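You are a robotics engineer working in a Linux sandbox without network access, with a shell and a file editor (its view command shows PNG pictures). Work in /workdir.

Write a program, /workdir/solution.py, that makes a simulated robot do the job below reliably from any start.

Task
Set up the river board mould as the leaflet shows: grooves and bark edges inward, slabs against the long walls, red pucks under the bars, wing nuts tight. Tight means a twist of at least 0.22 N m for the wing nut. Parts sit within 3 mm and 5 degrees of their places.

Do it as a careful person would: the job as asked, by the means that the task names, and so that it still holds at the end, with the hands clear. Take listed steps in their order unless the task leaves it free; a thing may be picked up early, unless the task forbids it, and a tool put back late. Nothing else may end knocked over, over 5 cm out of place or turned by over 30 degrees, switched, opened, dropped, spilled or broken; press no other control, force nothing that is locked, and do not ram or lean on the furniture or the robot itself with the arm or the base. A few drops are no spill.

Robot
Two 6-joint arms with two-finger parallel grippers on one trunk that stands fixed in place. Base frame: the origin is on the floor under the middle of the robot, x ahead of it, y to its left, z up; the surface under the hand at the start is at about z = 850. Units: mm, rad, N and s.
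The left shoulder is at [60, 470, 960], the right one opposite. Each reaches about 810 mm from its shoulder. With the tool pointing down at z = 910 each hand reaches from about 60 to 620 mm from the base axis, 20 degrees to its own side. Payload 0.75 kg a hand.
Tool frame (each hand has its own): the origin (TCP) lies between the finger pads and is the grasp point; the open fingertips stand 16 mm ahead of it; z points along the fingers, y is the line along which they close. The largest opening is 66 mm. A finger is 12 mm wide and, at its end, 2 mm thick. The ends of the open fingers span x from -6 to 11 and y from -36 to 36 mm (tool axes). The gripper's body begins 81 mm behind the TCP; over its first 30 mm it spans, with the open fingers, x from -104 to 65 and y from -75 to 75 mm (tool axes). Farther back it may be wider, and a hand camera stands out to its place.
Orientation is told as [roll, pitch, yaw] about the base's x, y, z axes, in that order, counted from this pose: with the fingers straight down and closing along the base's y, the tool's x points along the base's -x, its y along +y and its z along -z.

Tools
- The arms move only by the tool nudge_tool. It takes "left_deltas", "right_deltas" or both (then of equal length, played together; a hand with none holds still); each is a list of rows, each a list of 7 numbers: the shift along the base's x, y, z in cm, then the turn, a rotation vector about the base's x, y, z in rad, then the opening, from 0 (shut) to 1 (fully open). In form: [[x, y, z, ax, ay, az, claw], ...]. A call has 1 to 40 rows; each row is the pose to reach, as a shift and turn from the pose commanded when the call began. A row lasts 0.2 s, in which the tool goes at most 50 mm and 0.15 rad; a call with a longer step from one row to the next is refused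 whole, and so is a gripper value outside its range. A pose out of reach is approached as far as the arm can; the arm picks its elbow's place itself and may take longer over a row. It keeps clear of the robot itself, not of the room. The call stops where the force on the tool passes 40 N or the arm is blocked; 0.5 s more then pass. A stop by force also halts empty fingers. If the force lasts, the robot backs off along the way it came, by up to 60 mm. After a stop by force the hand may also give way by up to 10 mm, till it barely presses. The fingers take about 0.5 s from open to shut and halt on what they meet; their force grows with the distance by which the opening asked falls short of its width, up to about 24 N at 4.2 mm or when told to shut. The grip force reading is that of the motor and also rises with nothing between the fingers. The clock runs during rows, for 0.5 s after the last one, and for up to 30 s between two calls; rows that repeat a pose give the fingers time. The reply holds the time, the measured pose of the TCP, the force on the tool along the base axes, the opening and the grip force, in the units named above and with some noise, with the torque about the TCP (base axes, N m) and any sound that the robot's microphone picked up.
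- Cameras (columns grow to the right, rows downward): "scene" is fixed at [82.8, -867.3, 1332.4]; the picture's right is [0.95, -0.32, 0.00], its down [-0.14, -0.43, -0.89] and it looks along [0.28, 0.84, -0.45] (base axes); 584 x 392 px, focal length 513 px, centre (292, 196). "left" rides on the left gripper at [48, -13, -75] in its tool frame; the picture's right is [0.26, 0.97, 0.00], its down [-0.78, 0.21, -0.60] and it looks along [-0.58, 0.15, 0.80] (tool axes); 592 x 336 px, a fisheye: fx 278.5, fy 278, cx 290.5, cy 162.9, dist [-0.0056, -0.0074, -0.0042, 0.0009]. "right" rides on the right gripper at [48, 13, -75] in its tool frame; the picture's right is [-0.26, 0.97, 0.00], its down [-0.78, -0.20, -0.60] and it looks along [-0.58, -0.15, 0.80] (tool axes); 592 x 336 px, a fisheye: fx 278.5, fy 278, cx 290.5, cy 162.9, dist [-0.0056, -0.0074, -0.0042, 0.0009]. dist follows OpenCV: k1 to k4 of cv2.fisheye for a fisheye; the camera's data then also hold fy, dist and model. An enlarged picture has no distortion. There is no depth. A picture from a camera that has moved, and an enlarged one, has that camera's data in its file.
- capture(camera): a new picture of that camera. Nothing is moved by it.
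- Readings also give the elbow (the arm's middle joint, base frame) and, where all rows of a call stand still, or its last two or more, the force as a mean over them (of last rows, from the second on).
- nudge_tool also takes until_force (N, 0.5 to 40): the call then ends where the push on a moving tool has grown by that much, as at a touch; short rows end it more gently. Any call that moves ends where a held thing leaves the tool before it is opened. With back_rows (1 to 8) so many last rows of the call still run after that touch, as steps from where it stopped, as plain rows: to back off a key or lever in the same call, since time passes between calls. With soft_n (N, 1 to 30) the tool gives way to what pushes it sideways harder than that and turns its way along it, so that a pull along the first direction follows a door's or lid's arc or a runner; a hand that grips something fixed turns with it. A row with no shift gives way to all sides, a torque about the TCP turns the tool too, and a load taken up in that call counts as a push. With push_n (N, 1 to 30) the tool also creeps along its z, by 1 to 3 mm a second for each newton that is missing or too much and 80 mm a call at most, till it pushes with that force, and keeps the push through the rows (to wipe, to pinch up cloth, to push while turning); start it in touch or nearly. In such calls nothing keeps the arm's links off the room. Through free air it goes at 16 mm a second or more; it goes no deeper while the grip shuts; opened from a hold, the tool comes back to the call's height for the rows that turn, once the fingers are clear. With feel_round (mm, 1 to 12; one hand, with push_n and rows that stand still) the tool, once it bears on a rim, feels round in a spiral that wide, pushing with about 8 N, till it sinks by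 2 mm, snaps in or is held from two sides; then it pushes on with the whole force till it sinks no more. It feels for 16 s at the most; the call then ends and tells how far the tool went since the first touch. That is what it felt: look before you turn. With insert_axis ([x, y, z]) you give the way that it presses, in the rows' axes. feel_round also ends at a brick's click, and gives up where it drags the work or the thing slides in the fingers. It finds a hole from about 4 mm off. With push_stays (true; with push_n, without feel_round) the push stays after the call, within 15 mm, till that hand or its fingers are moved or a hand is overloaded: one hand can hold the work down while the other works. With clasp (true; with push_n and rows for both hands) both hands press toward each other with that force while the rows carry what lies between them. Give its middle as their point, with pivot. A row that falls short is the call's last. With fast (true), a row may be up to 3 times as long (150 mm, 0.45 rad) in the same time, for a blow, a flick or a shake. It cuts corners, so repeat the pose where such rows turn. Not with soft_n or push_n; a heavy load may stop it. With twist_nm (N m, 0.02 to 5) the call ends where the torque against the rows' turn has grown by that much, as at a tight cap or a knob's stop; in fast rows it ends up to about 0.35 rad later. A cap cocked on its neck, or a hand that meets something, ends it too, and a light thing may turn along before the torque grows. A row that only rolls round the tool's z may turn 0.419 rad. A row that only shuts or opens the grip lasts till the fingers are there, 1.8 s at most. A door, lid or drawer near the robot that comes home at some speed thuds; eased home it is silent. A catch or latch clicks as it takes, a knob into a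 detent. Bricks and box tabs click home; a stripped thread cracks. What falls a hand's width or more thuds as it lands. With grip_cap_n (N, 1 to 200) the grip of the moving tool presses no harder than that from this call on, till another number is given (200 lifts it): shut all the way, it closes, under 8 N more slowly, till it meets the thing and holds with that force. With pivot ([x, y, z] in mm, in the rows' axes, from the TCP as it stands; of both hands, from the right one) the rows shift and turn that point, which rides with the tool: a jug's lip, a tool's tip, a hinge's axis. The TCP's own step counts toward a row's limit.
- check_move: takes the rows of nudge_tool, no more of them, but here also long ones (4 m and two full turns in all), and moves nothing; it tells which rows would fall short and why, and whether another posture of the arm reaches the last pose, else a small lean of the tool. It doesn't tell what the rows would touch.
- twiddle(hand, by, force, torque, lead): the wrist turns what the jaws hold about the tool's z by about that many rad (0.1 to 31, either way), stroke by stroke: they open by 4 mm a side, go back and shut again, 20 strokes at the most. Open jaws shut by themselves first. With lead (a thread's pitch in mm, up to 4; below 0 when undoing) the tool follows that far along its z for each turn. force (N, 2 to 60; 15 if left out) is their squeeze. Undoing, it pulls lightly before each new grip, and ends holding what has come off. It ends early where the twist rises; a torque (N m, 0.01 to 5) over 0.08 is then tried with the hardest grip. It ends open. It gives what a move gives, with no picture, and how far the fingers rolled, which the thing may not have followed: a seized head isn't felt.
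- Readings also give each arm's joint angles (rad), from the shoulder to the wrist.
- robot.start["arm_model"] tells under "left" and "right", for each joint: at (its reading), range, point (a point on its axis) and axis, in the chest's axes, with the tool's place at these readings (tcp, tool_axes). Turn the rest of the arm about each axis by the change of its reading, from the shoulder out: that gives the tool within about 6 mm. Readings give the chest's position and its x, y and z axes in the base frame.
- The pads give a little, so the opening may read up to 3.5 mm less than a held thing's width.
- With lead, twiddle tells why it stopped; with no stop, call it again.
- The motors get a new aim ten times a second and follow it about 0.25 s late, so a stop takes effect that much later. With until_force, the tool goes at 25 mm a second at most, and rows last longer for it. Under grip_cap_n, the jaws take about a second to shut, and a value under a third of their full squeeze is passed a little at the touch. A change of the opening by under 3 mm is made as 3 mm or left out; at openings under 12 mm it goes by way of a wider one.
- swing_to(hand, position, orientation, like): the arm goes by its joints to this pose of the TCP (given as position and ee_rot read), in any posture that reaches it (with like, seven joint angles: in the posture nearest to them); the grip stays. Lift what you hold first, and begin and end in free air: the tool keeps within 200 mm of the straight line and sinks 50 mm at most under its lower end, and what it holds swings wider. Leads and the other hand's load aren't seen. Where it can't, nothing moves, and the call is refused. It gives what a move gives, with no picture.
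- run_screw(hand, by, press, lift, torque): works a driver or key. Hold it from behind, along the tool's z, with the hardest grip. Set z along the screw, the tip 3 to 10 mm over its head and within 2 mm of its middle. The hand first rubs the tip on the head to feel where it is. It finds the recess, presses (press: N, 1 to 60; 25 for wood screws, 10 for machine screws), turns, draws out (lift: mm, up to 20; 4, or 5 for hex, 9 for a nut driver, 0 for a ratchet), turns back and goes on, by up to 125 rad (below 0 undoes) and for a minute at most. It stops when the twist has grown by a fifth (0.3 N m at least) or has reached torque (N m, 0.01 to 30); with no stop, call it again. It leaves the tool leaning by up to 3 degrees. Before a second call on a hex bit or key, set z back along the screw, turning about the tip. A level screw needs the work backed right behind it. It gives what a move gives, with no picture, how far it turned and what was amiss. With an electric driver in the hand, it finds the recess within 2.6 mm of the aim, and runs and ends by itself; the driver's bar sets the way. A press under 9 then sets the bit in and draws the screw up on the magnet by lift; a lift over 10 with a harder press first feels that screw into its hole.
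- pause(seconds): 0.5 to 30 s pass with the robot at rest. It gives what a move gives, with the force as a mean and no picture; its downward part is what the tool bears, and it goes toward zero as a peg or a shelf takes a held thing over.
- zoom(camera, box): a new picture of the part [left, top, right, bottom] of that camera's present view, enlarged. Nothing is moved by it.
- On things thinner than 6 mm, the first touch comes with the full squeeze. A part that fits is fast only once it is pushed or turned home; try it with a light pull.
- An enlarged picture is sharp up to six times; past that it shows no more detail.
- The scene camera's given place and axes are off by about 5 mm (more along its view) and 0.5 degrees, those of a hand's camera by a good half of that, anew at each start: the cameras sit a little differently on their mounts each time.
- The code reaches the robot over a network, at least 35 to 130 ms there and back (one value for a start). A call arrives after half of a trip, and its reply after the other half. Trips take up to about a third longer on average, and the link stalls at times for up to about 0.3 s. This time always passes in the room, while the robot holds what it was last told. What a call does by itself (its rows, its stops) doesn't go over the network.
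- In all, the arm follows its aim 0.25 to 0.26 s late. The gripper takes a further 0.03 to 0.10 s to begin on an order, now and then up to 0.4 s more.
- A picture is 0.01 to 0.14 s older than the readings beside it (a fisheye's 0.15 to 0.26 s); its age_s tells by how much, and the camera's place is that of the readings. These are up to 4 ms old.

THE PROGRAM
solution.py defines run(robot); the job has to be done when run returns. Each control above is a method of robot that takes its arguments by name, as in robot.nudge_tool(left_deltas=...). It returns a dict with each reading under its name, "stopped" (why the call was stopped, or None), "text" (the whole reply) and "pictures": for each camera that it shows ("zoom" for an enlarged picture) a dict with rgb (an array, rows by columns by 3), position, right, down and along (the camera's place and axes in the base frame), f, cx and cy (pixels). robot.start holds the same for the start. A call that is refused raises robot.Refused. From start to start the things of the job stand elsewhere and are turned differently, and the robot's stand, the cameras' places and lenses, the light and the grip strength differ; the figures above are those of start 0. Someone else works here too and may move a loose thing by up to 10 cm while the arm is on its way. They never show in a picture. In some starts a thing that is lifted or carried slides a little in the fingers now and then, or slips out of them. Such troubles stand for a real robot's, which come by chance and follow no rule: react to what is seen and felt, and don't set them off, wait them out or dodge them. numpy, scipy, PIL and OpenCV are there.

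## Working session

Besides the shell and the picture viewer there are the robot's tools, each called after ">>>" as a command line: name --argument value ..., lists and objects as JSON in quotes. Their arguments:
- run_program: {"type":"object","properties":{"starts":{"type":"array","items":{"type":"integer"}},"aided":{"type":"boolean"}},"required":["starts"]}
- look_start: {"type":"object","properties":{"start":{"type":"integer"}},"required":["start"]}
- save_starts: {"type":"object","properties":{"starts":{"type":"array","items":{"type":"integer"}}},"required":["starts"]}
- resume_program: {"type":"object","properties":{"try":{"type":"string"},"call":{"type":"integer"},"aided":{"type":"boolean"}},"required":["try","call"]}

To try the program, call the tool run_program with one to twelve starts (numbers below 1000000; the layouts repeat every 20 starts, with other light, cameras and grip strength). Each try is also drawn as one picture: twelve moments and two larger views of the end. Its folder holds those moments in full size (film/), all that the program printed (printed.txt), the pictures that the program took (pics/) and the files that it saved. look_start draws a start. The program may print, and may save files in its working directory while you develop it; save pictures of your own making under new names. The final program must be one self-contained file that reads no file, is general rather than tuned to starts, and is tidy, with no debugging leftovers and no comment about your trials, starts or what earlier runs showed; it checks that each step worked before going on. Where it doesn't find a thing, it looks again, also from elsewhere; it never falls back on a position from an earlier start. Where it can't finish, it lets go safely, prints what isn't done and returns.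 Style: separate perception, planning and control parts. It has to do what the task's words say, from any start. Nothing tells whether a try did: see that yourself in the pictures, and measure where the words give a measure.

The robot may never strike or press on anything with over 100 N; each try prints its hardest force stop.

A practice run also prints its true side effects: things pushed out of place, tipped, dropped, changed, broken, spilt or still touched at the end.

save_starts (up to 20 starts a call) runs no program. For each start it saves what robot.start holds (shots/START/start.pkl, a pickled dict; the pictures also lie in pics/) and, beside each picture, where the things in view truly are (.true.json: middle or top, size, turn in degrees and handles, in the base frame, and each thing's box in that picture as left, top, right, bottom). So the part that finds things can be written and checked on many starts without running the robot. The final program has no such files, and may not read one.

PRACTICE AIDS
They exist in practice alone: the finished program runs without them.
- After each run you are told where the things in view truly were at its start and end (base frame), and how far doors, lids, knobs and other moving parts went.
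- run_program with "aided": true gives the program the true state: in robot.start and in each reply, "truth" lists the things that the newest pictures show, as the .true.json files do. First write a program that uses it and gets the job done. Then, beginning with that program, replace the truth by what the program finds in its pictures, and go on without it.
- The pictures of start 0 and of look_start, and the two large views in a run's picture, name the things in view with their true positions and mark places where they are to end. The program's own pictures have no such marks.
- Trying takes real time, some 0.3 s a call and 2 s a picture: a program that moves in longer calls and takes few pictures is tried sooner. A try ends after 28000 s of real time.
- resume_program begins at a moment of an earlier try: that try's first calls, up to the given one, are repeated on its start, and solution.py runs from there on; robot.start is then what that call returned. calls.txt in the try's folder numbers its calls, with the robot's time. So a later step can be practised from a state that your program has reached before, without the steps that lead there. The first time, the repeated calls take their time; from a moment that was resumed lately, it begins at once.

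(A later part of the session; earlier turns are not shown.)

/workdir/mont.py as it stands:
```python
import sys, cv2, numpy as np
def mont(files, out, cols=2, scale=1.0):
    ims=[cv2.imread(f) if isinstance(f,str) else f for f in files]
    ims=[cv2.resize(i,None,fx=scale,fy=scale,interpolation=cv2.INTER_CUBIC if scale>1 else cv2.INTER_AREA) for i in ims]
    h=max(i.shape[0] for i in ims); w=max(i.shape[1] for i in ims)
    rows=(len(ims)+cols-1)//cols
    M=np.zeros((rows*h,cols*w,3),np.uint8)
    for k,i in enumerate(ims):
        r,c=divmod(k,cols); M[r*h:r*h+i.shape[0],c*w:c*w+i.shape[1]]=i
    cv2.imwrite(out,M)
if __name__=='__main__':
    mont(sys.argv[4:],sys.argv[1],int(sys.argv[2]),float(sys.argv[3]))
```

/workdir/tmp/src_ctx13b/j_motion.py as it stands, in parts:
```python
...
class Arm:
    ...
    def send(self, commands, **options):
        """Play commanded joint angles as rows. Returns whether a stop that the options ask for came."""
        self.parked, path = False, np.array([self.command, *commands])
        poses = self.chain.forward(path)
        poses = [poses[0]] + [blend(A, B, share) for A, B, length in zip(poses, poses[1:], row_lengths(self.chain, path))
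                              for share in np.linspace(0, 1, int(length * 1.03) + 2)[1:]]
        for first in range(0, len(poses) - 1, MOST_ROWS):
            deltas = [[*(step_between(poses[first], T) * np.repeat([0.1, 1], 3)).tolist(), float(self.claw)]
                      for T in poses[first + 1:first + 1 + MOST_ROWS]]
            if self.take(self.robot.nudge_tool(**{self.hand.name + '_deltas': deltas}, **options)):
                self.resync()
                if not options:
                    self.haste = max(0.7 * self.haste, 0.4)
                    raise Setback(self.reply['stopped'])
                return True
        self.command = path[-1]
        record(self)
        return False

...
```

```bash
cd /workdir && awk '$2>880 && $2<1330' runs/044_start118/calls.txt | grep -n "" | awk '{print $1,$2,$4}' | sed 's/^[0-9]*://; s/nudge_tool/n/' | tr '\n' ';' ; echo; python3 - <<'E'
import glob,os
calls=[l.split() for l in open('runs/044_start118/calls.txt')]
z=[c for c in calls if c[3] in('zoom','capture')]
p=sorted(glob.glob('runs/044_start118/pics/*zoom.png'),key=lambda f:int(os.path.basename(f).split('_')[0]))
print(len(z),len(p))
print([(c[0],c[1],os.path.basename(f)[:-9]) for c,f in zip(z,p) if 880<float(c[1])<1330])
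E
```

```text
474 881.0 n;475 883.3 n;476 884.5 n;477 887.0 n;478 887.1 zoom;479 896.3 n;480 901.3 n;481 901.4 zoom;482 902.0 zoom;483 906.0 n;484 906.2 zoom;485 907.8 n;486 909.0 n;487 910.2 n;488 910.3 zoom;489 912.7 n;490 913.8 n;491 914.8 n;492 916.0 n;493 918.4 n;494 918.5 zoom;495 922.8 n;496 922.9 zoom;497 924.3 n;498 926.5 n;499 927.7 n;500 930.2 n;501 930.3 zoom;502 936.4 n;503 936.5 zoom;504 938.7 n;505 938.8 zoom;506 940.1 n;507 941.1 n;508 942.1 n;509 943.3 n;510 945.8 n;511 945.9 zoom;512 955.4 n;513 958.2 n;514 965.5 n;515 965.6 zoom;516 967.8 n;517 969.6 n;518 970.9 n;519 973.1 n;520 973.2 zoom;521 977.0 n;522 977.1 zoom;523 977.7 zoom;524 981.9 n;525 982.0 zoom;526 983.7 n;527 984.9 n;528 986.1 n;529 987.3 n;530 988.5 n;531 988.7 zoom;532 991.2 n;533 992.2 n;534 993.2 n;535 994.4 n;536 996.6 n;537 996.8 zoom;538 998.5 n;539 1000.2 n;540 1008.0 n;541 1008.1 zoom;542 1010.7 n;543 1010.9 zoom;544 1016.3 n;545 1016.4 zoom;546 1022.2 n;547 1023.6 n;548 1028.3 n;549 1028.4 zoom;550 1032.9 n;551 1033.0 zoom;552 1041.0 n;553 1041.1 zoom;554 1045.5 n;555 1045.6 zoom;556 1051.1 n;557 1051.2 zoom;558 1056.2 n;559 1056.3 zoom;560 1066.0 n;561 1071.2 n;562 1071.3 zoom;563 1075.5 n;564 1075.6 zoom;565 1078.9 n;566 1079.0 zoom;567 1082.1 n;568 1082.2 zoom;569 1087.5 n;570 1087.7 zoom;571 1092.8 n;572 1092.9 zoom;573 1104.4 n;574 1106.3 n;575 1109.0 n;576 1109.1 zoom;577 1115.3 n;578 1115.4 zoom;579 1124.2 n;580 1124.3 zoom;581 1130.4 n;582 1130.5 zoom;583 1136.9 n;584 1137.0 zoom;585 1142.5 n;586 1142.6 zoom;587 1151.4 n;588 1151.5 zoom;589 1155.7 n;590 1155.8 zoom;591 1159.1 n;592 1159.2 zoom;593 1162.3 n;594 1162.4 zoom;595 1167.7 n;596 1167.8 zoom;597 1173.0 n;598 1173.1 zoom;599 1184.9 n;600 1186.8 n;601 1189.4 n;602 1189.5 zoom;603 1195.8 n;604 1195.9 zoom;605 1204.6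 n;606 1204.7 zoom;607 1210.6 n;608 1210.7 zoom;609 1217.2 n;610 1217.3 zoom;611 1223.0 n;612 1223.1 zoom;613 1231.3 n;614 1231.4 zoom;615 1235.6 n;616 1235.7 zoom;617 1238.9 n;618 1239.0 zoom;619 1242.2 n;620 1242.3 zoom;621 1247.7 n;622 1247.8 zoom;623 1252.9 n;624 1253.0 zoom;625 1263.7 n;626 1265.5 n;627 1268.2 n;628 1268.3 zoom;629 1274.5 n;630 1274.6 zoom;631 1282.8 n;632 1283.0 zoom;633 1289.0 n;634 1289.2 zoom;635 1295.4 n;636 1295.5 zoom;637 1301.0 n;638 1301.2 zoom;639 1310.7 n;640 1310.8 zoom;641 1315.0 n;642 1315.2 zoom;643 1318.4 n;644 1318.5 zoom;645 1321.5 n;646 1321.7 zoom;647 1327.1 n;648 1327.2 zoom;
351 351
[('478', '887.1', '526'), ('481', '901.4', '529'), ('482', '902.0', '530'), ('484', '906.2', '532'), ('488', '910.3', '536'), ('494', '918.5', '542'), ('496', '922.9', '544'), ('501', '930.3', '549'), ('503', '936.5', '552'), ('505', '938.8', '554'), ('511', '945.9', '560'), ('515', '965.6', '564'), ('520', '973.2', '569'), ('522', '977.1', '571'), ('523', '977.7', '572'), ('525', '982.0', '574'), ('531', '988.7', '581'), ('537', '996.8', '587'), ('541', '1008.1', '591'), ('543', '1010.9', '593'), ('545', '1016.4', '595'), ('549', '1028.4', '599'), ('551', '1033.0', '601'), ('553', '1041.1', '604'), ('555', '1045.6', '606'), ('557', '1051.2', '608'), ('559', '1056.3', '610'), ('562', '1071.3', '613'), ('564', '1075.6', '615'), ('566', '1079.0', '617'), ('568', '1082.2', '619'), ('570', '1087.7', '621'), ('572', '1092.9', '623'), ('576', '1109.1', '628'), ('578', '1115.4', '630'), ('580', '1124.3', '632'), ('582', '1130.5', '634'), ('584', '1137.0', '636'), ('586', '1142.6', '638'), ('588', '1151.5', '640'), ('590', '1155.8', '642'), ('592', '1159.2', '644'), ('594', '1162.4', '646'), ('596', '1167.8', '649'), ('598', '1173.1', '651'), ('602', '1189.5',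 '655'), ('604', '1195.9', '657'), ('606', '1204.7', '659'), ('608', '1210.7', '661'), ('610', '1217.3', '663'), ('612', '1223.1', '665'), ('614', '1231.4', '668'), ('616', '1235.7', '670'), ('618', '1239.0', '672'), ('620', '1242.3', '674'), ('622', '1247.8', '676'), ('624', '1253.0', '678'), ('628', '1268.3', '682'), ('630', '1274.6', '684'), ('632', '1283.0', '686'), ('634', '1289.2', '688'), ('636', '1295.5', '690'), ('638', '1301.2', '693'), ('640', '1310.8', '695'), ('642', '1315.2', '697'), ('644', '1318.5', '699'), ('646', '1321.7', '701'), ('648', '1327.2', '703')]
```

```bash
cd /workdir && P=runs/044_start118/pics; python3 mont.py tmp/a.png 5 0.42 $(for i in 542 544 549 552 554 560 564 569 572 574 581 587 591 593 595 599 601 604 606 608 610 613 615 628 630; do echo $P/${i}_zoom.png; done)
```

```text
(no output)
```

View /workdir/tmp/a.png

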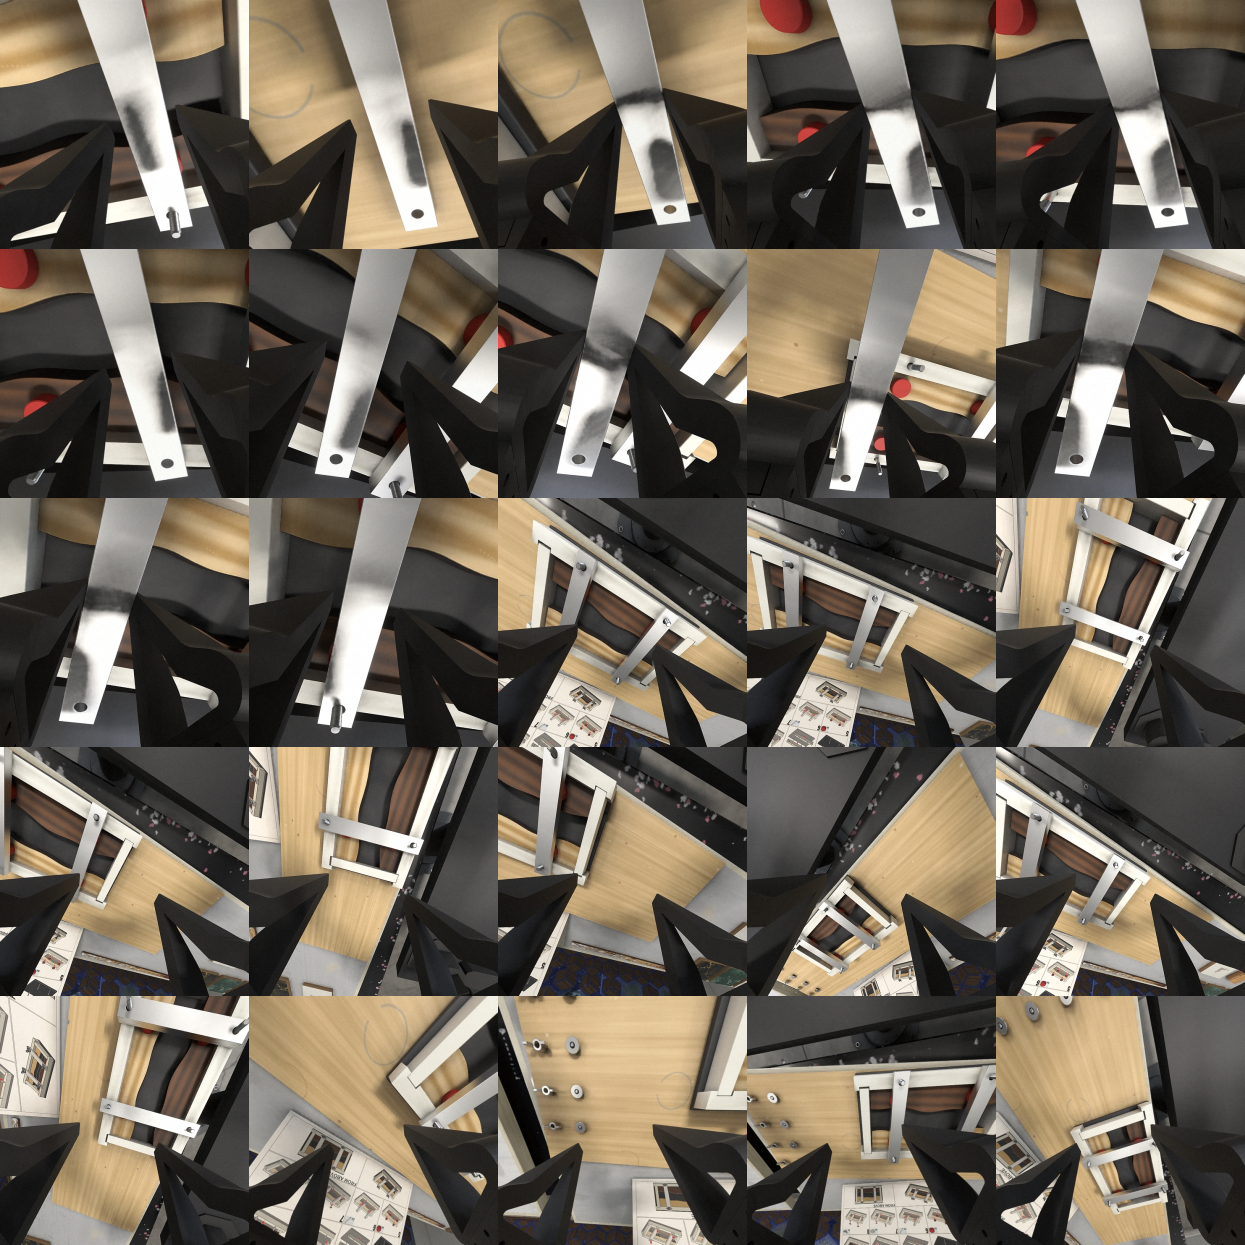

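```bash
cd /workdir && cat src/d_vision.py src/g_search.py
```

```text
from c_parts import *
# ======================================================================================
# Perception 1: fitting shapes to the edges in pictures
# ======================================================================================


GAMMA = 2.0


class Frame:
    """Something with a pose that a fit may change: a camera or a body."""

    def __init__(self, T):
        self.T = np.array(T, float)


class Body(Frame):
    def __init__(self, name, shape, T, margin=-0.3):
        super().__init__(T)
        self.name, self.shape, self.margin = name, shape, margin

    @property
    def at(self):
        return self.T[:3, 3]


class View:
    """An undistorted picture. Its screens are the robot's own bodies that may stand in the way."""

    def __init__(self, picture, camera, screens=()):
        self.camera, self.screens = camera, list(screens)
        self.image = cv2.GaussianBlur(picture['rgb'].astype(np.float32), (0, 0), 0.7)
        self.focal, self.centre = picture['f'], np.array([picture['cx'], picture['cy']]) - 0.5
        self.size = np.array(self.image.shape[1::-1])

    @property
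    def eye(self):
        return self.camera.T[:3, 3]

    def project(self, points):
        """Pixels and depths of points in the base frame."""
        local = (points - self.eye) @ self.camera.T[:3, :3]
        return local[..., :2] / np.maximum(local[..., 2:], 1e-3) * self.focal + self.centre, local[..., 2]

    def shows(self, points, border=3):
        pixels, depth = self.project(points)
        return (depth > 15) & ((pixels > border) & (pixels < self.size - 1 - border)).all(-1)

    def hidden(self, points, bodies=()):
        hidden = np.zeros(len(points), bool)
        for body in [*bodies, *self.screens]:
            back = inv(body.T)
            eye, local = apply(back, self.eye), apply(back, points)
            for solid in body.shape.solids:
                hidden |= solid.hides(eye, local, body.margin)
        return hidden

    def colours(self, pixels):
        pixels = np.asarray(pixels, np.float32)
        return cv2.remap(self.image, pixels[..., 0], pixels[..., 1], cv2.INTER_LINEAR,
                         borderMode=cv2.BORDER_REPLICATE)


def ramp(value, low, high, least=0.0):
    return np.clip((value - low) / (high - low), least, 1)


def warmth(rgb):
    """About 0 for grey and white things and 0.2 or more for the wooden board."""
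    return (rgb[..., 0] - rgb[..., 2]) / (rgb[..., 0] + rgb[..., 2] + 20)


def redness(rgb):
    return (rgb[..., 0] - rgb[..., 1]) / (rgb[..., 0] + rgb[..., 1] + 20)


def plausibility(looks, outline, inside, outside):
    """How well the colours on the two sides of each candidate edge suit the material."""
    rise = functools.partial(ramp, least=0.15)
    contrast = np.log((inside.mean(-1) + 8) / (outside.mean(-1) + 8))
    grey = rise(-warmth(inside), -0.22, -0.12)
    rules = {DARK: np.where(outline, rise(-contrast, -0.1, 0.3), 0.15) * grey,
             WHITE: grey * rise(inside.mean(-1), 35, 70),
             METAL: np.maximum(grey, 0.5),
             RED: rise(redness(inside), 0.15, 0.3) * np.where(outline, rise(-redness(outside), -0.4, -0.2), 0.4),
             HOLE: grey * rise(contrast, -0.3, 0.1)}
    result = np.ones(inside.shape[:-1])
    for look, value in rules.items():
        result = np.where(looks == look, value, result)
    return result


class Edges:
    """The visible edge samples of some bodies in one view, and the picture's edges near them."""

    CANDIDATES = 5

    def __init__(self, view, bodies, others=(), gap=5.0):
        self.view, self.bodies = view, list(bodies)
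        rows = [self._facing(view, body, index, gap) for index, body in enumerate(self.bodies)]
        rows = np.vstack([np.zeros((0, 13)), *rows])
        world = self._world(rows[:, 0].astype(int), rows[:, 1:4])
        rows = rows[~view.hidden(world, {*self.bodies, *others})] if len(rows) else rows
        self.owner, self.local = rows[:, 0].astype(int), rows[:, 1:4]
        self.pixels, self.normals = rows[:, 4:6], rows[:, 6:8]
        self.looks, self.outline, self.tangents = rows[:, 8], rows[:, 9] > 0.5, rows[:, 10:]

    @staticmethod
    def _facing(view, body, index, gap):
        seen = body.shape.seen_from(apply(inv(body.T), view.eye), body.T[2, :3])
        seen = seen[view.shows(apply(body.T, seen[:, :3]))]
        pixels, ahead, out = (view.project(apply(body.T, seen[:, :3] + 0.1 * step))[0]
                              for step in (0, seen[:, 3:6], seen[:, 6:9]))
        normals = unit((ahead - pixels)[:, ::-1] * [1, -1])
        normals *= np.where((normals * (out - pixels)).sum(1) < 0, -1, 1)[:, None]
        cells = np.c_[np.round(pixels / gap), np.round(normals * 1.3)]
        keep = np.sort(np.unique(cells, axis=0, return_index=True)[1])
        return np.c_[np.full(len(seen), index), seen[:, :3], pixels, normals, seen[:, 9:], seen[:, 3:6]][keep]

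    def _world(self, owner, local):
        poses = np.array([body.T for body in self.bodies]).reshape(-1, 4, 4)[owner]
        return np.einsum('nij,nj->ni', poses[:, :3, :3], local) + poses[:, :3, 3]

    def __len__(self):
        return len(self.owner)

    @property
    def points(self):
        return self._world(self.owner, self.local)

    def search(self, reach):
        """Find the candidate edges within reach pixels along each sample's normal."""
        offsets = np.arange(-int(reach) - 3, int(reach) + 4)
        along = self.normals[:, ::-1] * [1, -1]
        lines = self.pixels[:, None] + offsets[:, None] * self.normals[:, None]
        strips = np.array([self.view.colours(lines + side * along[:, None]) for side in (-2, 0, 2)])
        colours = strips.mean(0)
        light = colours ** GAMMA
        across = np.linalg.norm(light[:, 2:] - light[:, :-2], axis=-1)
        low, mid, high = across[:, 1:-3], across[:, 2:-2], across[:, 3:-1]
        step = np.linalg.norm(np.sqrt(colours[:, 4:-2] + 10) - np.sqrt(colours[:, 2:-4] + 10), axis=-1) ** 2
        slant = np.linalg.norm(np.sqrt(strips[2] + 10) - np.sqrt(strips[0] + 10), axis=-1)[:, 3:-3] ** 2
        strength = step / (step + 0.25) * step / (step + slant + 1e-6) * ((mid >= low) & (mid > high))
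        strength *= plausibility(self.looks[:, None], self.outline[:, None], colours[:, :-6], colours[:, 6:])
        place = offsets[3:-3] + 0.5 * (low - high) / np.minimum(low - 2 * mid + high, -1e-6)
        best = np.argsort(-strength, 1)[:, :self.CANDIDATES]
        self.strength = np.take_along_axis(strength, best, 1)
        self.found = np.where(self.strength > 0, np.take_along_axis(place, best, 1), 0)

    def linearised(self, frames):
        """Each sample's present offset along its normal, and its rates against the frames' steps."""
        view, points = self.view, self.points
        pixels, depth = view.project(points)
        flat = (pixels - view.centre) / view.focal
        push = np.c_[self.normals, -(self.normals * flat).sum(1)] @ view.camera.T[:3, :3].T
        push *= (view.focal / depth)[:, None]
        rates = np.zeros((len(self), 6 * len(frames)))
        for i, frame in enumerate(frames):
            if frame is view.camera:
                sign = -np.ones(len(self))
            elif frame in self.bodies:
                sign = self.owner == self.bodies.index(frame)
            else:
                continue
            rates[:, 6 * i:6 * i + 6] = np.c_[push, np.cross(points - frame.T[:3, 3], push)] * sign[:, None]
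        return ((pixels - self.pixels) * self.normals).sum(1), rates

    def matched(self, offsets, width):
        """The best candidate's distance from each sample, and its weight."""
        misses = self.found - offsets[:, None]
        weights = self.strength / (1 + (misses / width) ** 2) ** 2
        best = weights.argmax(1)[:, None]
        return np.take_along_axis(misses, best, 1)[:, 0], np.take_along_axis(weights, best, 1)[:, 0]


def spread(shift, turn):
    """A covariance of steps, from the standard deviations of shift (mm) and turn (degrees)."""
    return np.diag(np.r_[np.broadcast_to(shift, 3), np.broadcast_to(turn, 3) * DEG] ** 2)


def lever(origin, new_origin):
    """Takes a step that is told about one origin to the same step told about another."""
    matrix = np.eye(6)
    matrix[:3, 3:] = np.cross(np.eye(3), np.asarray(new_origin) - origin).T
    return matrix


def own_axes(T):
    """Takes a step that is told in the axes of T to the same step in base axes."""
    return block_diag(T[:3, :3], T[:3, :3])


class Fit:
    """Moves the free frames, within their joint covariance, until the bodies' edges lie on the
    edges in the views. The other bodies only hide things."""

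    def __init__(self, views, bodies, frames, covariance, others=(), gap=5.0):
        self.views, self.bodies, self.others, self.gap = views, list(bodies), list(others), gap
        self.frames, self.covariance = list(frames), covariance
        self.priors = [frame.T.copy() for frame in self.frames]
        self.information = self.stiffness = np.linalg.inv(covariance)
        self.edges = []

    def _sample(self, reach=None):
        self.edges = [e for e in (Edges(v, self.bodies, self.others, self.gap) for v in self.views) if len(e)]
        for edges in self.edges:
            rates = edges.linearised(self.frames)[1]
            expected = np.sqrt(np.einsum('ij,jk,ik->i', rates, self.covariance, rates))
            edges.search(reach or np.clip(2.5 * np.percentile(expected, 80), 6, 70))

    def strayed(self):
        return np.concatenate([step_between(T, frame.T) for T, frame in zip(self.priors, self.frames)])

    def _move(self, steps):
        for frame, step in zip(self.frames, steps.reshape(-1, 6)):
            frame.T = stepped(frame.T, step)

    def hunt(self, tries=700):
        """A wide search by annealed random steps, for starts that are many pixels off."""
        self._sample()
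        if not self.edges:
            return self
        rates = np.vstack([e.linearised(self.frames)[1] for e in self.edges])
        found, strength = (np.vstack([getattr(e, name) for e in self.edges]) for name in ('found', 'strength'))
        random = np.random.default_rng(0)
        some = random.permutation(len(rates))[:400]
        rates, found, strength = rates[some], found[some], strength[some]
        grid, strayed = np.arange(-80, 81), self.strayed()
        steps = random.multivariate_normal(-strayed, self.covariance, 2 * tries)
        steps[0] = 0
        scatter = np.median(np.std(steps @ rates.T, 0))
        for width in np.geomspace(max(scatter / 3, 1.6), 1.5, 7):
            table = (strength[..., None] / (1 + ((grid - found[..., None]) / width) ** 2)).max(1)
            table -= table[:, 60:101].mean(1, keepdims=True) * 0.5
            at = np.clip(np.rint(steps @ rates.T).astype(int) + 80, 0, 160)
            cost = np.einsum('ij,jk,ik->i', steps + strayed, self.stiffness, steps + strayed)
            scores = table[np.arange(len(rates)), at].mean(1) - 0.002 * cost
            elite = steps[np.argsort(-scores)[:tries // 16]]
            jitter = np.linalg.inv(self.stiffness * 2 + rates.T @ rates / len(rates) * (3 / width ** 2))
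            steps = np.vstack([elite, np.repeat(elite, 15, 0)
                               + random.multivariate_normal(np.zeros(len(jitter)), jitter, 15 * len(elite))])
        self._move(elite[0])
        return self

    def settle(self, widths=(3.0, 1.5, 1.0)):
        """Robust least squares on the nearest edges."""
        for width in widths:
            self._sample(max(4, 2.5 * width))
            for _ in range(5):
                self.information, pull = self.stiffness.copy(), -self.stiffness @ self.strayed()
                for edges in self.edges:
                    offsets, rates = edges.linearised(self.frames)
                    misses, weights = edges.matched(offsets, width)
                    weights = weights / (2 * width) ** 2
                    self.information += rates.T @ (rates * weights[:, None])
                    pull += rates.T @ (weights * misses)
                self._move(np.linalg.solve(self.information, pull))
        return self

    def leave_out(self, bodies):
        """Settle again without the edges of some bodies, which then only hide things."""
        self.bodies, self.others = [body for body in self.bodies if body not in bodies], self.others + bodies
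        return self.settle()

    def support(self, body=None):
        """The share of the visible samples that found their edge, and their number."""
        hits = [e.matched(e.linearised([])[0], 1.5)[1][[body in (None, e.bodies[i]) for i in e.owner]]
                for e in self.edges]
        hits = np.concatenate(hits) if hits else np.zeros(0)
        return (float(np.minimum(hits / 0.5, 1).mean()) if len(hits) else 0.0), len(hits)
from f_scene import *
# ======================================================================================
# Perception 3: finding parts without knowing where they lie
# ======================================================================================


def board_colour(shots):
    """The middling colour of the wood that fills most of the pictures."""
    pixels = np.vstack([shot.image[::6, ::6].reshape(-1, 3) for shot in shots])
    wooden = (warmth(pixels) > 0.14) & (redness(pixels) < 0.15) & (pixels[:, 0] > 90)
    return np.median(pixels[wooden], 0) if wooden.sum() > 50 else np.array([185.0, 155, 110])


def colour_match(look, rgb, wood):
    """How well colours suit a material, from 0 to 1, in light that gives the board the colour wood."""
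    warm, red, bright = warmth(rgb) - warmth(wood), redness(rgb) - redness(wood), rgb.mean(-1) / wood.mean()
    grey = ramp(-warm, 0.06, 0.13)
    return {DARK: grey * ramp(-bright, -0.8, -0.6),
            WHITE: grey * ramp(bright, 0.6, 0.9),
            METAL: grey * ramp(bright, 0.2, 0.35),
            MIRROR: np.maximum(grey, ramp(-bright, -0.75, -0.55) * ramp(-red, -0.1, -0.05)) * ramp(bright, 0.12, 0.25),
            RED: ramp(red, 0.18, 0.3),
            WALNUT: ramp(-bright, -0.8, -0.65) * ramp(red, 0.01, 0.06) * ramp(-red, -0.3, -0.2),
            ASH: ramp(bright, 0.7, 0.9) * (1 - grey)}[look]


class Overhead:
    """Shots redrawn as seen from straight above at one height: their edges and how well their colour suits a look."""

    DIRECTIONS = 12

    def __init__(self, shots, z, region, margin, cell, look, covers=()):
        self.low, self.cell, self.z = region[:, :2].min(0) - margin, cell, z
        xs, ys = np.meshgrid(*(np.arange(a, b, cell) for a, b in zip(self.low, region.max(0)[:2] + margin)))
        outline = cv2.convexHull(np.rint((region[:, :2] - self.low) / cell).astype(np.int32))
        self.within = cv2.fillConvexPoly(np.zeros(xs.shape, np.float32), outline, 1)
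        points = np.dstack([xs, ys, np.full(xs.shape, z)])
        self.seen, sums = np.zeros(xs.shape), np.zeros((*xs.shape, 3))
        for shot in shots:
            seen = shot.shows(points)
            if not seen.any():
                continue
            sparse = points[::3, ::3]
            hidden = shot.hidden(sparse.reshape(-1, 3), covers).reshape(sparse.shape[:2]).astype(np.uint8)
            seen &= cv2.dilate(hidden, np.ones((3, 3))).repeat(3, 0).repeat(3, 1)[:len(xs), :xs.shape[1]] == 0
            rgb = shot.colours(shot.project(points)[0])
            dx, dy = (cv2.Sobel(np.sqrt(rgb + 10), -1, *order, scale=1 / 4) for order in ((1, 0), (0, 1)))
            energy = (dx * dx + dy * dy).sum(-1) + 0.6
            weight = seen * ((shot.eye[2] - z) / np.linalg.norm(points - shot.eye, axis=-1)) ** 6
            sums += weight[..., None] * np.dstack([(dx * dx - dy * dy).sum(-1) / energy, 2 * (dx * dy).sum(-1) / energy,
                                                   colour_match(look, rgb, board_colour([shot]))])
            self.seen += weight
        means = (sums / (self.seen[..., None] + 0.01)).astype(np.float32)
        unseen = (0.01 / (self.seen + 0.01)).astype(np.float32)
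        doubled = 2 * np.pi * np.arange(self.DIRECTIONS) / self.DIRECTIONS
        self.edges = [np.maximum(means[..., 0] * np.cos(a) + means[..., 1] * np.sin(a), 0).astype(np.float32) + 0.25 * unseen
                      for a in doubled]
        self.colour = means[..., 2] + 0.4 * unseen

    def soften(self, tolerance):
        """Let edges count that lie up to tolerance beside their place."""
        size = 2 * round(tolerance / self.cell) + 1
        self.edges = [cv2.blur(cv2.dilate(layer, np.ones((size, size))), (size, size)) for layer in self.edges]
        return self

    def spots(self, most, apart):
        """Places of the right colour with edges in all directions."""
        def blurred(layer):
            return cv2.GaussianBlur(layer.astype(np.float32) * (self.seen > 0.02), (0, 0), 7 / self.cell)

        score = np.min([blurred(layer) for layer in self.edges], 0) * (0.1 + blurred(self.colour)) * self.within
        found = []
        for _ in range(most):
            y, x = np.unravel_index(score.argmax(), score.shape)
            found.append(np.array([*(self.low + np.array([x, y]) * self.cell), self.z]))
            cv2.circle(score, (int(x), int(y)), round(apart / self.cell), 0, -1)
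        return found

    def sweep(self, templates, most, apart):
        """The best places of templates. Each is a pose at x = y = 0, the points and normals of its
        outline, and points inside. Returns scores and poses, with the best first."""
        pad = int(max(np.abs(t[1]).max() for t in templates) / self.cell) + 2
        *edges, colour = (np.pad(layer, pad) for layer in (*self.edges, self.colour))
        rows, columns = self.colour.shape

        def mean(layers, points):
            total = np.zeros((rows, columns), np.float32)
            for layer, (x, y) in zip(layers, np.rint(points / self.cell).astype(int) + pad):
                total += layer[y:y + rows, x:x + columns]
            return total / len(points)

        best, which = np.zeros((rows, columns), np.float32), np.zeros((rows, columns), int)
        for index, (_, outline, normals, inside) in enumerate(templates):
            bins = np.rint(np.arctan2(normals[:, 1], normals[:, 0]) / np.pi * self.DIRECTIONS).astype(int)
            score = mean([edges[b % self.DIRECTIONS] for b in bins], outline) * mean(itertools.repeat(colour), inside)
            which[score > best] = index
            best = np.maximum(best, score)
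        best *= self.within
        found = []
        for _ in range(most):
            y, x = np.unravel_index(best.argmax(), best.shape)
            found.append((float(best[y, x]), shifted(templates[which[y, x]][0], [*(self.low + np.array([x, y]) * self.cell), 0])))
            cv2.circle(best, (int(x), int(y)), round(apart / self.cell), 0, -1)
        return found


def spread_out(points, count):
    """Indices of some points that lie far from each other."""
    chosen, distance = [0], np.linalg.norm(points - points[0], axis=1)
    while len(chosen) < min(count, len(points)):
        chosen.append(int(distance.argmax()))
        distance = np.minimum(distance, np.linalg.norm(points - points[chosen[-1]], axis=1))
    return chosen


def top_templates(shape, rest, yaws):
    """Templates of the top face of a shape that rests at the pose rest."""
    height = np.sort(apply(rest, shape.samples[:, :3])[:, 2])[-len(shape.samples) // 4]
    seen = shape.seen_from(apply(inv(rest), [0, 0, 1e5]))
    points, normals = apply(rest, seen[:, :3]), seen[:, 6:9] @ rest[:3, :3].T
    top = np.abs(points[:, 2] - height) < 1
    points, normals = points[top], normals[top]
    some = spread_out(np.c_[points[:, :2] / np.ptp(points[:, :2], axis=0) ** 0.5, normals[:, :2]], 56)
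    low, high = points.min(0), points.max(0)
    grid = np.array([[x, y, height - 1] for x in np.linspace(low[0], high[0], 12)[1:-1]
                     for y in np.linspace(low[1], high[1], 12)[1:-1]])
    grid = grid[np.min([solid.distance(apply(inv(rest), grid)) for solid in shape.solids], 0) < -0.5]
    grid = grid[spread_out(grid, 20)]
    turns = [pose(R=rot_z(yaw)) for yaw in yaws]
    return height, [(turn @ rest, *(apply(turn, p)[:, :2] for p in (points[some], normals[some], grid))) for turn in turns]


def best_shots(shots, point, count):
    """The shots that see a point from nearest and steepest."""
    seeing = [s for s in shots if s.shows(point, 25) and not s.hidden(point[None])[0]]
    return sorted(seeing, key=lambda s: norm(s.eye - point) ** 3 / s.focal / (s.eye[2] - point[2]) ** 2)[:count]


def evenly_supported(fit, body):
    """The share of a body's edges that the pictures bear out, with a say for the short ones too."""
    hits, directions = [], []
    for edges in fit.edges:
        mine = edges.owner == edges.bodies.index(body)
        hits.append(np.minimum(edges.matched(edges.linearised([])[0], 1.5)[1][mine] / 0.5, 1))
        directions.append(np.abs(edges.tangents[mine]) @ (np.ptp(body.shape.corners, axis=0) > 100))
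    if sum(map(len, hits)) < 12:
        return 0.0
    hits, lengthwise = np.concatenate(hits), np.concatenate(directions) > 0.7
    return float(min(np.mean([hits[group].mean() for group in (lengthwise, ~lengthwise) if group.any()]), hits.mean() + 0.1))


def tried(kind, T, shots, others, tilt):
    """A guess of a part's pose, settled on the shots that see it best, and how well they bear it out."""
    body = Body(kind.name, kind.shape, T)
    centre = apply(T, kind.shape.centre)
    covariance = lever(centre, body.at) @ spread([2.5, 2.5, 0.7 + min(tilt, 4) / 2], [tilt, tilt, 150 / kind.shape.radius + 1]) \
        @ lever(centre, body.at).T
    fit = Fit(best_shots(shots, centre, 4), [body], [body], covariance, others, 3.5 if kind is NUT else 5.0).hunt(300).settle()
    if tilt < 1:
        body.T = pose([*body.at[:2], T[2, 3]], rot_z(heading(body.T[:3, 0])))
    return evenly_supported(fit, body), body


def flat_guesses(kind, shots, region, levels, borne, most):
    """Poses in which a part with a flat top may lie on one of the levels, with a rough score."""
    cell = 2.5 if kind.shape.big else 1.5
    count = int(kind.period * kind.shape.radius / (1.8 * cell)) + 1
    found = []
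    for R, z in itertools.product(kind.rests, levels):
        height, templates = top_templates(kind.shape, kind.resting(R, z), np.arange(count) * kind.period / count)
        found += Overhead(shots, height, region, kind.shape.radius * 0.6, cell, kind.look).soften(cell).sweep(templates, most, 15)
    return sorted([item for item in found if borne(item[1])], key=lambda item: -item[0])[:most + len(levels)]


def sighted_template(shape, rest, eye, z):
    """The template of a shape at the pose rest, as the eye sees it against the level z."""
    def cast(points):
        return (eye + (points - eye) * (z - eye[2]) / (points[:, 2:] - eye[2]))[:, :2]

    local_eye = apply(inv(rest), eye)
    seen = shape.seen_from(local_eye, rest[2, :3])[::2]
    seen = seen[~np.any([solid.hides(local_eye, seen[:, :3], -0.4) for solid in shape.solids], 0)]
    points, ahead, inside = (cast(apply(rest, seen[:, :3] + step)) for step in (0, seen[:, 3:6], -1.5 * unit(seen[:, 6:9])))
    return rest, points, unit((ahead - points)[:, ::-1] * [1, -1]), inside[::3]


def nut_guesses(kind, shots, region, levels, borne, most, covers):
    """Poses in which a wing nut may stand or lie: grey spots with edges in all directions are tried,
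    most of them on the first level."""
    found = []
    for z, count in zip(levels, [most + 8] + [most] * len(levels)):
        overhead = Overhead(shots, z + 10, region, 20, 1.5, kind.look, covers)
        spots = [spot for spot in overhead.spots(count + 8, 22)
                 if all(solid.distance(apply(inv(body.T), spot)) > 2 for body in covers for solid in body.shape.solids)]
        for spot in spots[:count]:
            for shot in best_shots(shots, spot, 1):
                eye = shot.eye - [*spot[:2], 0]
                near = Overhead([shot], spot[2], circle(24, 8, spot[:2]), 25, 1.0, kind.look).soften(1.0)
                for R in kind.rests:
                    yaws = np.arange(0, np.pi if R is UPRIGHT else 2 * np.pi, 10 * DEG)
                    found += near.sweep([sighted_template(kind.shape, kind.resting(rot_z(yaw) @ R, z), eye, spot[2])
                                         for yaw in yaws], 2, 14)
    found = sorted([item for item in found if borne(item[1])], key=lambda item: -item[0])
    return [(score, T) for i, (score, T) in enumerate(found)
            if all(norm(step_between(T, other)[:3]) > 4 for _, other in found[:i])][:2 * most + 4]


def apart(body, others):
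    """Whether a body is clear of the others, and isn't just one of them seen again."""
    def alike_at_sight(other):
        return other.shape is body.shape or not (body.shape.big or other.shape.big or body.shape is NUT.shape)

    return not any(clearance(body, other, 0) < -3 or alike_at_sight(other) and norm((body.at - other.at)[:2]) < 12
                   for other in others)


def seek(kind, shots, region, levels, others, count, least=0.5, borne=lambda T: True):
    """Up to count parts of a kind that the shots show within a region, apart from the other bodies."""
    guess = functools.partial(nut_guesses, covers=others) if kind is NUT else flat_guesses
    results = []
    for score, T in guess(kind, shots, region, levels, borne, count + 3):
        if all(clearance(Body(kind.name, kind.shape, T), other, 0) > -6 for other in others):
            tilt = 4 if kind is END or T[2, 2] < 0.5 else 0.5
            results.append((score, *tried(kind, T, shots, others, tilt)))
    found = []
    for score, support, body in sorted(results, key=lambda result: -result[1] * result[0] ** 0.5):
        if len(found) < count and support > least and apart(body, [*others, *found]):
            found.append(body)
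        trace('   seek', kind.name, '*' if body in found else ' ', round(score, 2), round(support, 2), apply(body.T, kind.shape.centre).round(0), round(heading(body.T[:3, 0]) / DEG), round(np.arccos(min(body.T[2, 2], 1)) / DEG))
    return found


def find_plate(shots, z=TABLE_Z + BOARD_THICKNESS + PLATE_HEIGHT):
    """The mould's frame, roughly, with its y pointing away from the robot."""
    height, templates = top_templates(BASE_PLATE.shape, pose((0, 0, z)), np.arange(-180, 0, 4) * DEG)
    return Overhead(shots, height, rectangle(400, 440) + [420, 0], 170, 5, DARK).soften(8).sweep(templates, 1, 60)[0]


def learn(scene, shot, parts=None, fingers=False, wide=True, least=0.45):
    """Update the scene from a shot, if the fit is borne out. Returns the fit, or None."""
    fit = scene.fit(shot, parts, fingers, wide)
    support, count = fit.support()
    trace('   learn', shot.hand.name, round(support, 2), count, (fit.strayed()[:6] * [1, 1, 1, 57, 57, 57]).round(1))
    if support < least or count < 25:
        return None
    scene.accept(fit)
    return fit
```

```bash
cd /workdir && cat src/f_scene.py; cat runs/044_start118/pics/587_zoom.json; cat replay.py | head -80
```

```text
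from e_arm import *
# ======================================================================================
# Perception 2: one Kalman filter over the errors of both arms and the poses of all parts
# ======================================================================================


class Hand:
    """Where an arm's tool and camera truly are: its chain, corrected by estimated errors."""

    JOINT, BASE, WRIST, MOUNT, DRIFT = (slice(a, b) for a, b in ((0, 22), (22, 25), (25, 31), (31, 37), (37, 43)))
    DRIFT_SPREAD = spread(0.35, 0.1)
    PRIOR = block_diag(np.diag((np.r_[1, 1, 1, 2.5, 2.5, 2.5, [0.25] * 6, 0.1, 0.2, 0.4, 0.4, 0.08, 0.15, 0.6, 0.6,
                                      0.25, 0.25] * DEG) ** 2),
                       np.eye(3) * 3.0 ** 2, spread(1.5, 1.0), spread(2.5, 0.3), DRIFT_SPREAD)

    def __init__(self, start, name):
        self.name, self.chain = name, Chain(start, name)
        self.errors = np.zeros(len(self.PRIOR))
        self.given_mount = inv(pose_from_readings(start, name)) @ pose_from_picture(start['pictures'][name])
        self.lens = start['pictures'][name]
        self.part = None
        self.read(start)
        self.drift_angles = self.angles

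    def read(self, readings):
        self.angles = self.chain.angles_from(readings)
        self.opening = readings[self.name + '_width']

    def shift(self, step):
        self.errors = self.errors + step

    def _torques(self, frames, mass, centre, last=5):
        _, points, axes = frames
        return (np.cross(centre[..., None, :] - points, -EZ) * axes).sum(-1) * (np.arange(6) <= last) * mass * 0.00981

    def own_torques(self, angles):
        """What the arm's own weight does to each joint, roughly, in N m."""
        T, points, _ = frames = self.chain.frames(angles)
        upper_arm, forearm = points[..., 1:3, :].mean(-2), points[..., 2:5:2, :].mean(-2)
        return self._torques(frames, 0.8, upper_arm, 1) + self._torques(frames, 0.8, forearm, 2) \
            + self._torques(frames, 0.9, apply(T, (-10, 0, -110)))

    def load_torques(self, angles):
        """What the weight of the held part does to each joint, in N m."""
        if not self.part:
            return np.zeros(angles.shape)
        frames = self.chain.frames(angles)
        return self._torques(frames, self.part.kind.mass, apply(frames[0] @ self.part.grip, self.part.shape.centre))

    def _joint_terms(self, angles):
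        """What the joints' errors grow with: offsets, angles, own weight, the load, and play in the wrist."""
        own, load = self.own_torques(angles), self.load_torques(angles)
        causes = [(np.ones(angles.shape), 0, 6), (angles - self.chain.home, 0, 6), (own - [0, 6, 4, 0, 0, 0], 1, 5), (load, 1, 5),
                  (np.tanh((own + load) / 0.1), 3, 5)]
        return np.concatenate([(size[..., None] * np.eye(6))[..., first:end] for size, first, end in causes], -1)

    def fade(self, angles):
        """How much of the error that the last picture left unexplained still holds at these angles."""
        return np.exp(-np.linalg.norm(angles - self.drift_angles, axis=-1) / 0.5)

    def tool_at(self, angles):
        T = self.chain.forward(angles + self._joint_terms(angles) @ self.errors[self.JOINT])
        T = T @ stepped(np.eye(4), self.errors[self.WRIST])
        return stepped(shifted(T, self.errors[self.BASE]), np.multiply.outer(self.fade(angles), self.errors[self.DRIFT]))

    def tool_rates(self, angles):
        terms = self._joint_terms(angles)
        joints = self.chain.jacobian(angles + terms @ self.errors[self.JOINT]) @ terms
        return np.c_[joints, np.eye(6, 3), own_axes(self.tool_at(angles)), np.zeros((6, 6)), np.eye(6) * self.fade(angles)]

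    def angles_for(self, T):
        """The joint readings at which the tool is truly at T."""
        angles = self.chain.inverse(T)
        for _ in range(3):
            angles = self.chain.inverse(T @ inv(self.tool_at(angles)) @ self.chain.forward(angles))
        return angles

    @property
    def tool(self):
        return self.tool_at(self.angles)

    @property
    def mount(self):
        return stepped(self.given_mount, self.errors[self.MOUNT])

    def gripper(self, T=None, opening=None):
        opening = self.opening if opening is None else opening
        return Body('gripper', gripper_shape(round(max(opening, 0), 1)), self.tool if T is None else T)


class Part(Body):
    """A thing of the kit. While a hand holds it, grip is its pose in that tool's frame. Once it is
    in its place, it goes wherever its base goes."""

    def __init__(self, kind, T):
        super().__init__(kind.name, kind.shape, T)
        self.kind, self.hand, self.grip, self.base, self.place, self.seat = kind, None, None, None, None, None
        self.setbacks, self.tight = 0, False

    def shift(self, step):
        if self.hand:
            self.grip = stepped(self.grip, step)
        else:
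            self.T = stepped(self.T, step)


class Shot(View):
    """A picture of a hand's camera, with the joint angles at which it was taken."""

    def __init__(self, hand, picture):
        super().__init__(picture, Frame(np.eye(4)))
        self.hand, self.opening, self.angles = hand, hand.opening, hand.angles
        self.refresh()

    def refresh(self):
        tool = self.hand.tool_at(self.angles)
        self.camera.T = tool @ self.hand.mount
        self.screens = [self.hand.gripper(tool, self.opening)]
        return self


class Scene:
    def __init__(self, start):
        self.blocks, self.covariance = {}, np.zeros((0, 0))
        self.hands = [Hand(start, name) for name in ('left', 'right')]
        for hand in self.hands:
            self.reset(hand, Hand.PRIOR)
        self.parts, self.plate, self.board_on_plate = [], None, np.eye(4)

    @property
    def board(self):
        """The frame of the board and the furniture, which is the mould's as long as that stays where it was."""
        return self.plate.T @ self.board_on_plate

    def reset(self, thing, covariance):
        """Forget what was known about a thing's error, or take a new thing in."""
        if thing not in self.blocks:
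            self.blocks[thing] = slice(len(self.covariance), len(self.covariance) + len(covariance))
            self.covariance = block_diag(self.covariance, covariance)
        block = self.blocks[thing]
        self.covariance[block], self.covariance[:, block] = 0, 0
        self.covariance[block, block] = covariance

    def loosen(self, part, covariance, pivot=None):
        """Allow for an unknown step of a part about a pivot, told in the tool's frame if it is held."""
        arm = np.eye(6) if pivot is None else lever(pivot, (part.grip if part.hand else part.T)[:3, 3])
        self.covariance[self.blocks[part], self.blocks[part]] += arm @ covariance @ arm.T

    def loosen_hand(self, hand, covariance):
        self._renew_drift(hand)
        self.covariance[self._drift_block(hand), self._drift_block(hand)] += covariance

    def add(self, part, covariance):
        self.parts.append(part)
        self.reset(part, covariance)
        return part

    def _tool_rates(self, hand, origin):
        rates = np.zeros((6, len(self.covariance)))
        rates[:, self.blocks[hand]] = lever(hand.tool[:3, 3], origin) @ hand.tool_rates(hand.angles)
        return rates

    def _part_rates(self, part):
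        rates = self._tool_rates(part.hand, part.at) if part.hand else np.zeros((6, len(self.covariance)))
        rates[:, self.blocks[part]] = own_axes(part.hand.tool) if part.hand else np.eye(6)
        if part.base:
            rates[:, self.blocks[part.base]] = lever(part.base.at, part.at)
        return rates

    def _redefine(self, part, rates):
        change = np.eye(len(self.covariance))
        change[self.blocks[part]] = rates
        self.covariance = change @ self.covariance @ change.T

    def attach(self, part, hand, grip):
        part.hand, part.grip, part.base, part.place, hand.part = hand, grip, None, None, part
        self.reset(part, spread(0.01, 0.01))
        self.follow_hands()

    def detach(self, part):
        self.follow_hands()
        self._redefine(part, self._part_rates(part))
        part.hand.part = None
        part.hand = part.grip = None

    def set_level(self, part, T):
        """Take it as known that a part has the height and the tilt of T."""
        centre = apply(part.T, part.shape.centre)
        part.T = turned(part.T, rot_between(part.T[:3, :3] @ T[2, :3], EZ), centre)
        part.T = lifted(part.T, apply(T, part.shape.centre)[2] - centre[2])
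        rates = np.zeros((6, len(self.covariance)))
        rates[:, self.blocks[part]] = np.diag([1, 1, 0, 0, 0, 1])
        self._redefine(part, rates)
        self.loosen(part, spread([0, 0, 0.3], [0.15, 0.15, 0]))

    def fix(self, part, base, place, T, play):
        """Take it that a part has been put in a place on its base: at T, give or take the play."""
        part.base, part.place, part.T, part.seat = base, place, T, inv(base.T) @ T
        self.reset(part, spread([play, play, 0.25], [0.1, 0.1, 60 * play / part.shape.radius]))

    def move_plate(self, T):
        """Take it that the plate has been pushed to the pose T, with all that is on it."""
        motion, self.board_on_plate = T @ inv(self.plate.T), inv(T) @ self.board
        for part in self.parts:
            if part.base or part is self.plate:
                part.T = motion @ part.T

    def free(self, part):
        self._redefine(part, self._part_rates(part))
        part.base = part.place = None

    def remove(self, part):
        if part.hand:
            self.detach(part)
        self.parts.remove(part)

    def follow_hands(self):
        for hand in self.hands:
            if hand.part:
                hand.part.T = hand.tool @ hand.part.grip

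    def _drift_block(self, hand):
        return slice(self.blocks[hand].start + Hand.DRIFT.start, self.blocks[hand].start + Hand.DRIFT.stop)

    def _renew_drift(self, hand):
        fade, block = hand.fade(hand.angles), self._drift_block(hand)
        self.covariance[block] *= fade
        self.covariance[:, block] *= fade
        self.covariance[block, block] += (1 - fade ** 2) * Hand.DRIFT_SPREAD
        hand.errors[Hand.DRIFT] *= fade
        hand.drift_angles = hand.angles

    def catch_up(self, shot):
        """Allow for the hand's way since its last picture. Returns the covariance."""
        self._renew_drift(shot.hand)
        self.follow_hands()
        return self.covariance

    def fit(self, shot, parts=None, fingers=False, wide=False):
        """Fit a shot to the parts and the fingers. Nothing changes until the fit is accepted."""
        hand = shot.hand
        present, hand.angles = hand.angles, shot.angles
        self.catch_up(shot)
        shot.refresh()
        parts = [p for p in (self.parts if parts is None else parts) if shot.shows(apply(p.T, p.shape.cloud)).any()]
        twins = [Body(p.name, p.shape, p.T) for p in parts]
        rates = [self._tool_rates(hand, shot.eye)] + [self._part_rates(p) for p in parts]
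        start = self.blocks[hand].start
        rates[0][:, start + Hand.MOUNT.start:start + Hand.MOUNT.stop] = own_axes(hand.tool)
        if fingers:
            twins.append(shot.screens.pop())
            rates.append(self._tool_rates(hand, twins[-1].at))
        rates = np.vstack(rates)
        flaws = block_diag(spread(0.02, 0.01),
                           *[spread(b.shape.flaw, b.shape.flaw / max(b.shape.radius, 20) / DEG) for b in twins])
        fit = Fit([shot], twins, [shot.camera, *twins], rates @ self.covariance @ rates.T + flaws,
                  [p for p in self.parts if p not in parts])
        fit.gain, fit.twins = self.covariance @ rates.T @ fit.stiffness, dict(zip(parts, twins))
        hand.angles = present
        return (fit.hunt() if wide else fit).settle()

    def accept(self, fit, trust=True):
        """Take a fit's steps over. Without trust they only give a better start for the next fit."""
        change = fit.gain @ fit.strayed()
        for thing, block in self.blocks.items():
            thing.shift(change[block])
        for part in self.parts:
            if part.base:
                part.shift(lever(part.base.at, part.at) @ change[self.blocks[part.base]])
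        if trust:
            self.covariance -= fit.gain @ (fit.covariance - np.linalg.inv(fit.information)) @ fit.gain.T
            self.covariance = (self.covariance + self.covariance.T) / 2
        self.follow_hands()
{"position": [396.8, 98.8, 1052.9], "right": [0.0587, -0.998, 0.022], "down": [-0.9313, -0.0469, 0.3612], "along": [-0.3594, -0.0417, -0.9323], "f": 461.0, "cx": 272.6, "cy": 333.2, "age_s": 0.25}"""replay(run, ck, last) re-runs the job offline from a checkpoint with the recorded replies."""
import sys; sys.path.insert(0,'/workdir')
from drive import *
def replay(run,ck,last,log=False,snaps=False):
    bot=Replay(run,last); job,places,in_a_row=load(f'/workdir/runs/{run}/c{ck}.ck',bot); upgrade(job)
    os.makedirs('/workdir/tmp/w/snap',exist_ok=True); os.chdir('/workdir/tmp/w')
    L.out=sys.stdout if log else open(os.devnull,'w'); L.ck=lambda *a:None; L.rec=lambda a:None; L.snap=snap if snaps else (lambda *a,**k:None); L.t0=time.time()
    try:
        if in_a_row: job.recover(places,in_a_row)
        for p in job.steps[job.steps.index(places):]: job.complete(p)
    except Replay.End as e: print('END',e)
    return job
def harvest(run,ck,last,first=0):
    """Save the state before each observe call, to /workdir/tmp/obs/RUN_CALL.ck"""
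    os.makedirs('/workdir/tmp/obs',exist_ok=True); old=Worker.observe
    def observe(self,*a,**k):
        if L.calls+1>=first: save(f'/workdir/tmp/obs/{run}_{L.calls+1}',(self,a,k))
        return old(self,*a,**k)
    Worker.observe=observe
    try: return replay(run,ck,last)
    finally: Worker.observe=old
def reobserve(run,call,bot=None,log=True):
    os.makedirs('/workdir/tmp/w/snap',exist_ok=True); os.chdir('/workdir/tmp/w')
    L.out=sys.stdout if log else open(os.devnull,'w'); L.snap=snap; L.t0=time.time()
    w,a,k=load(f'/workdir/tmp/obs/{run}_{call}.ck',bot or Replay(run))
    return w,a,w.observe(*a,**k)
```

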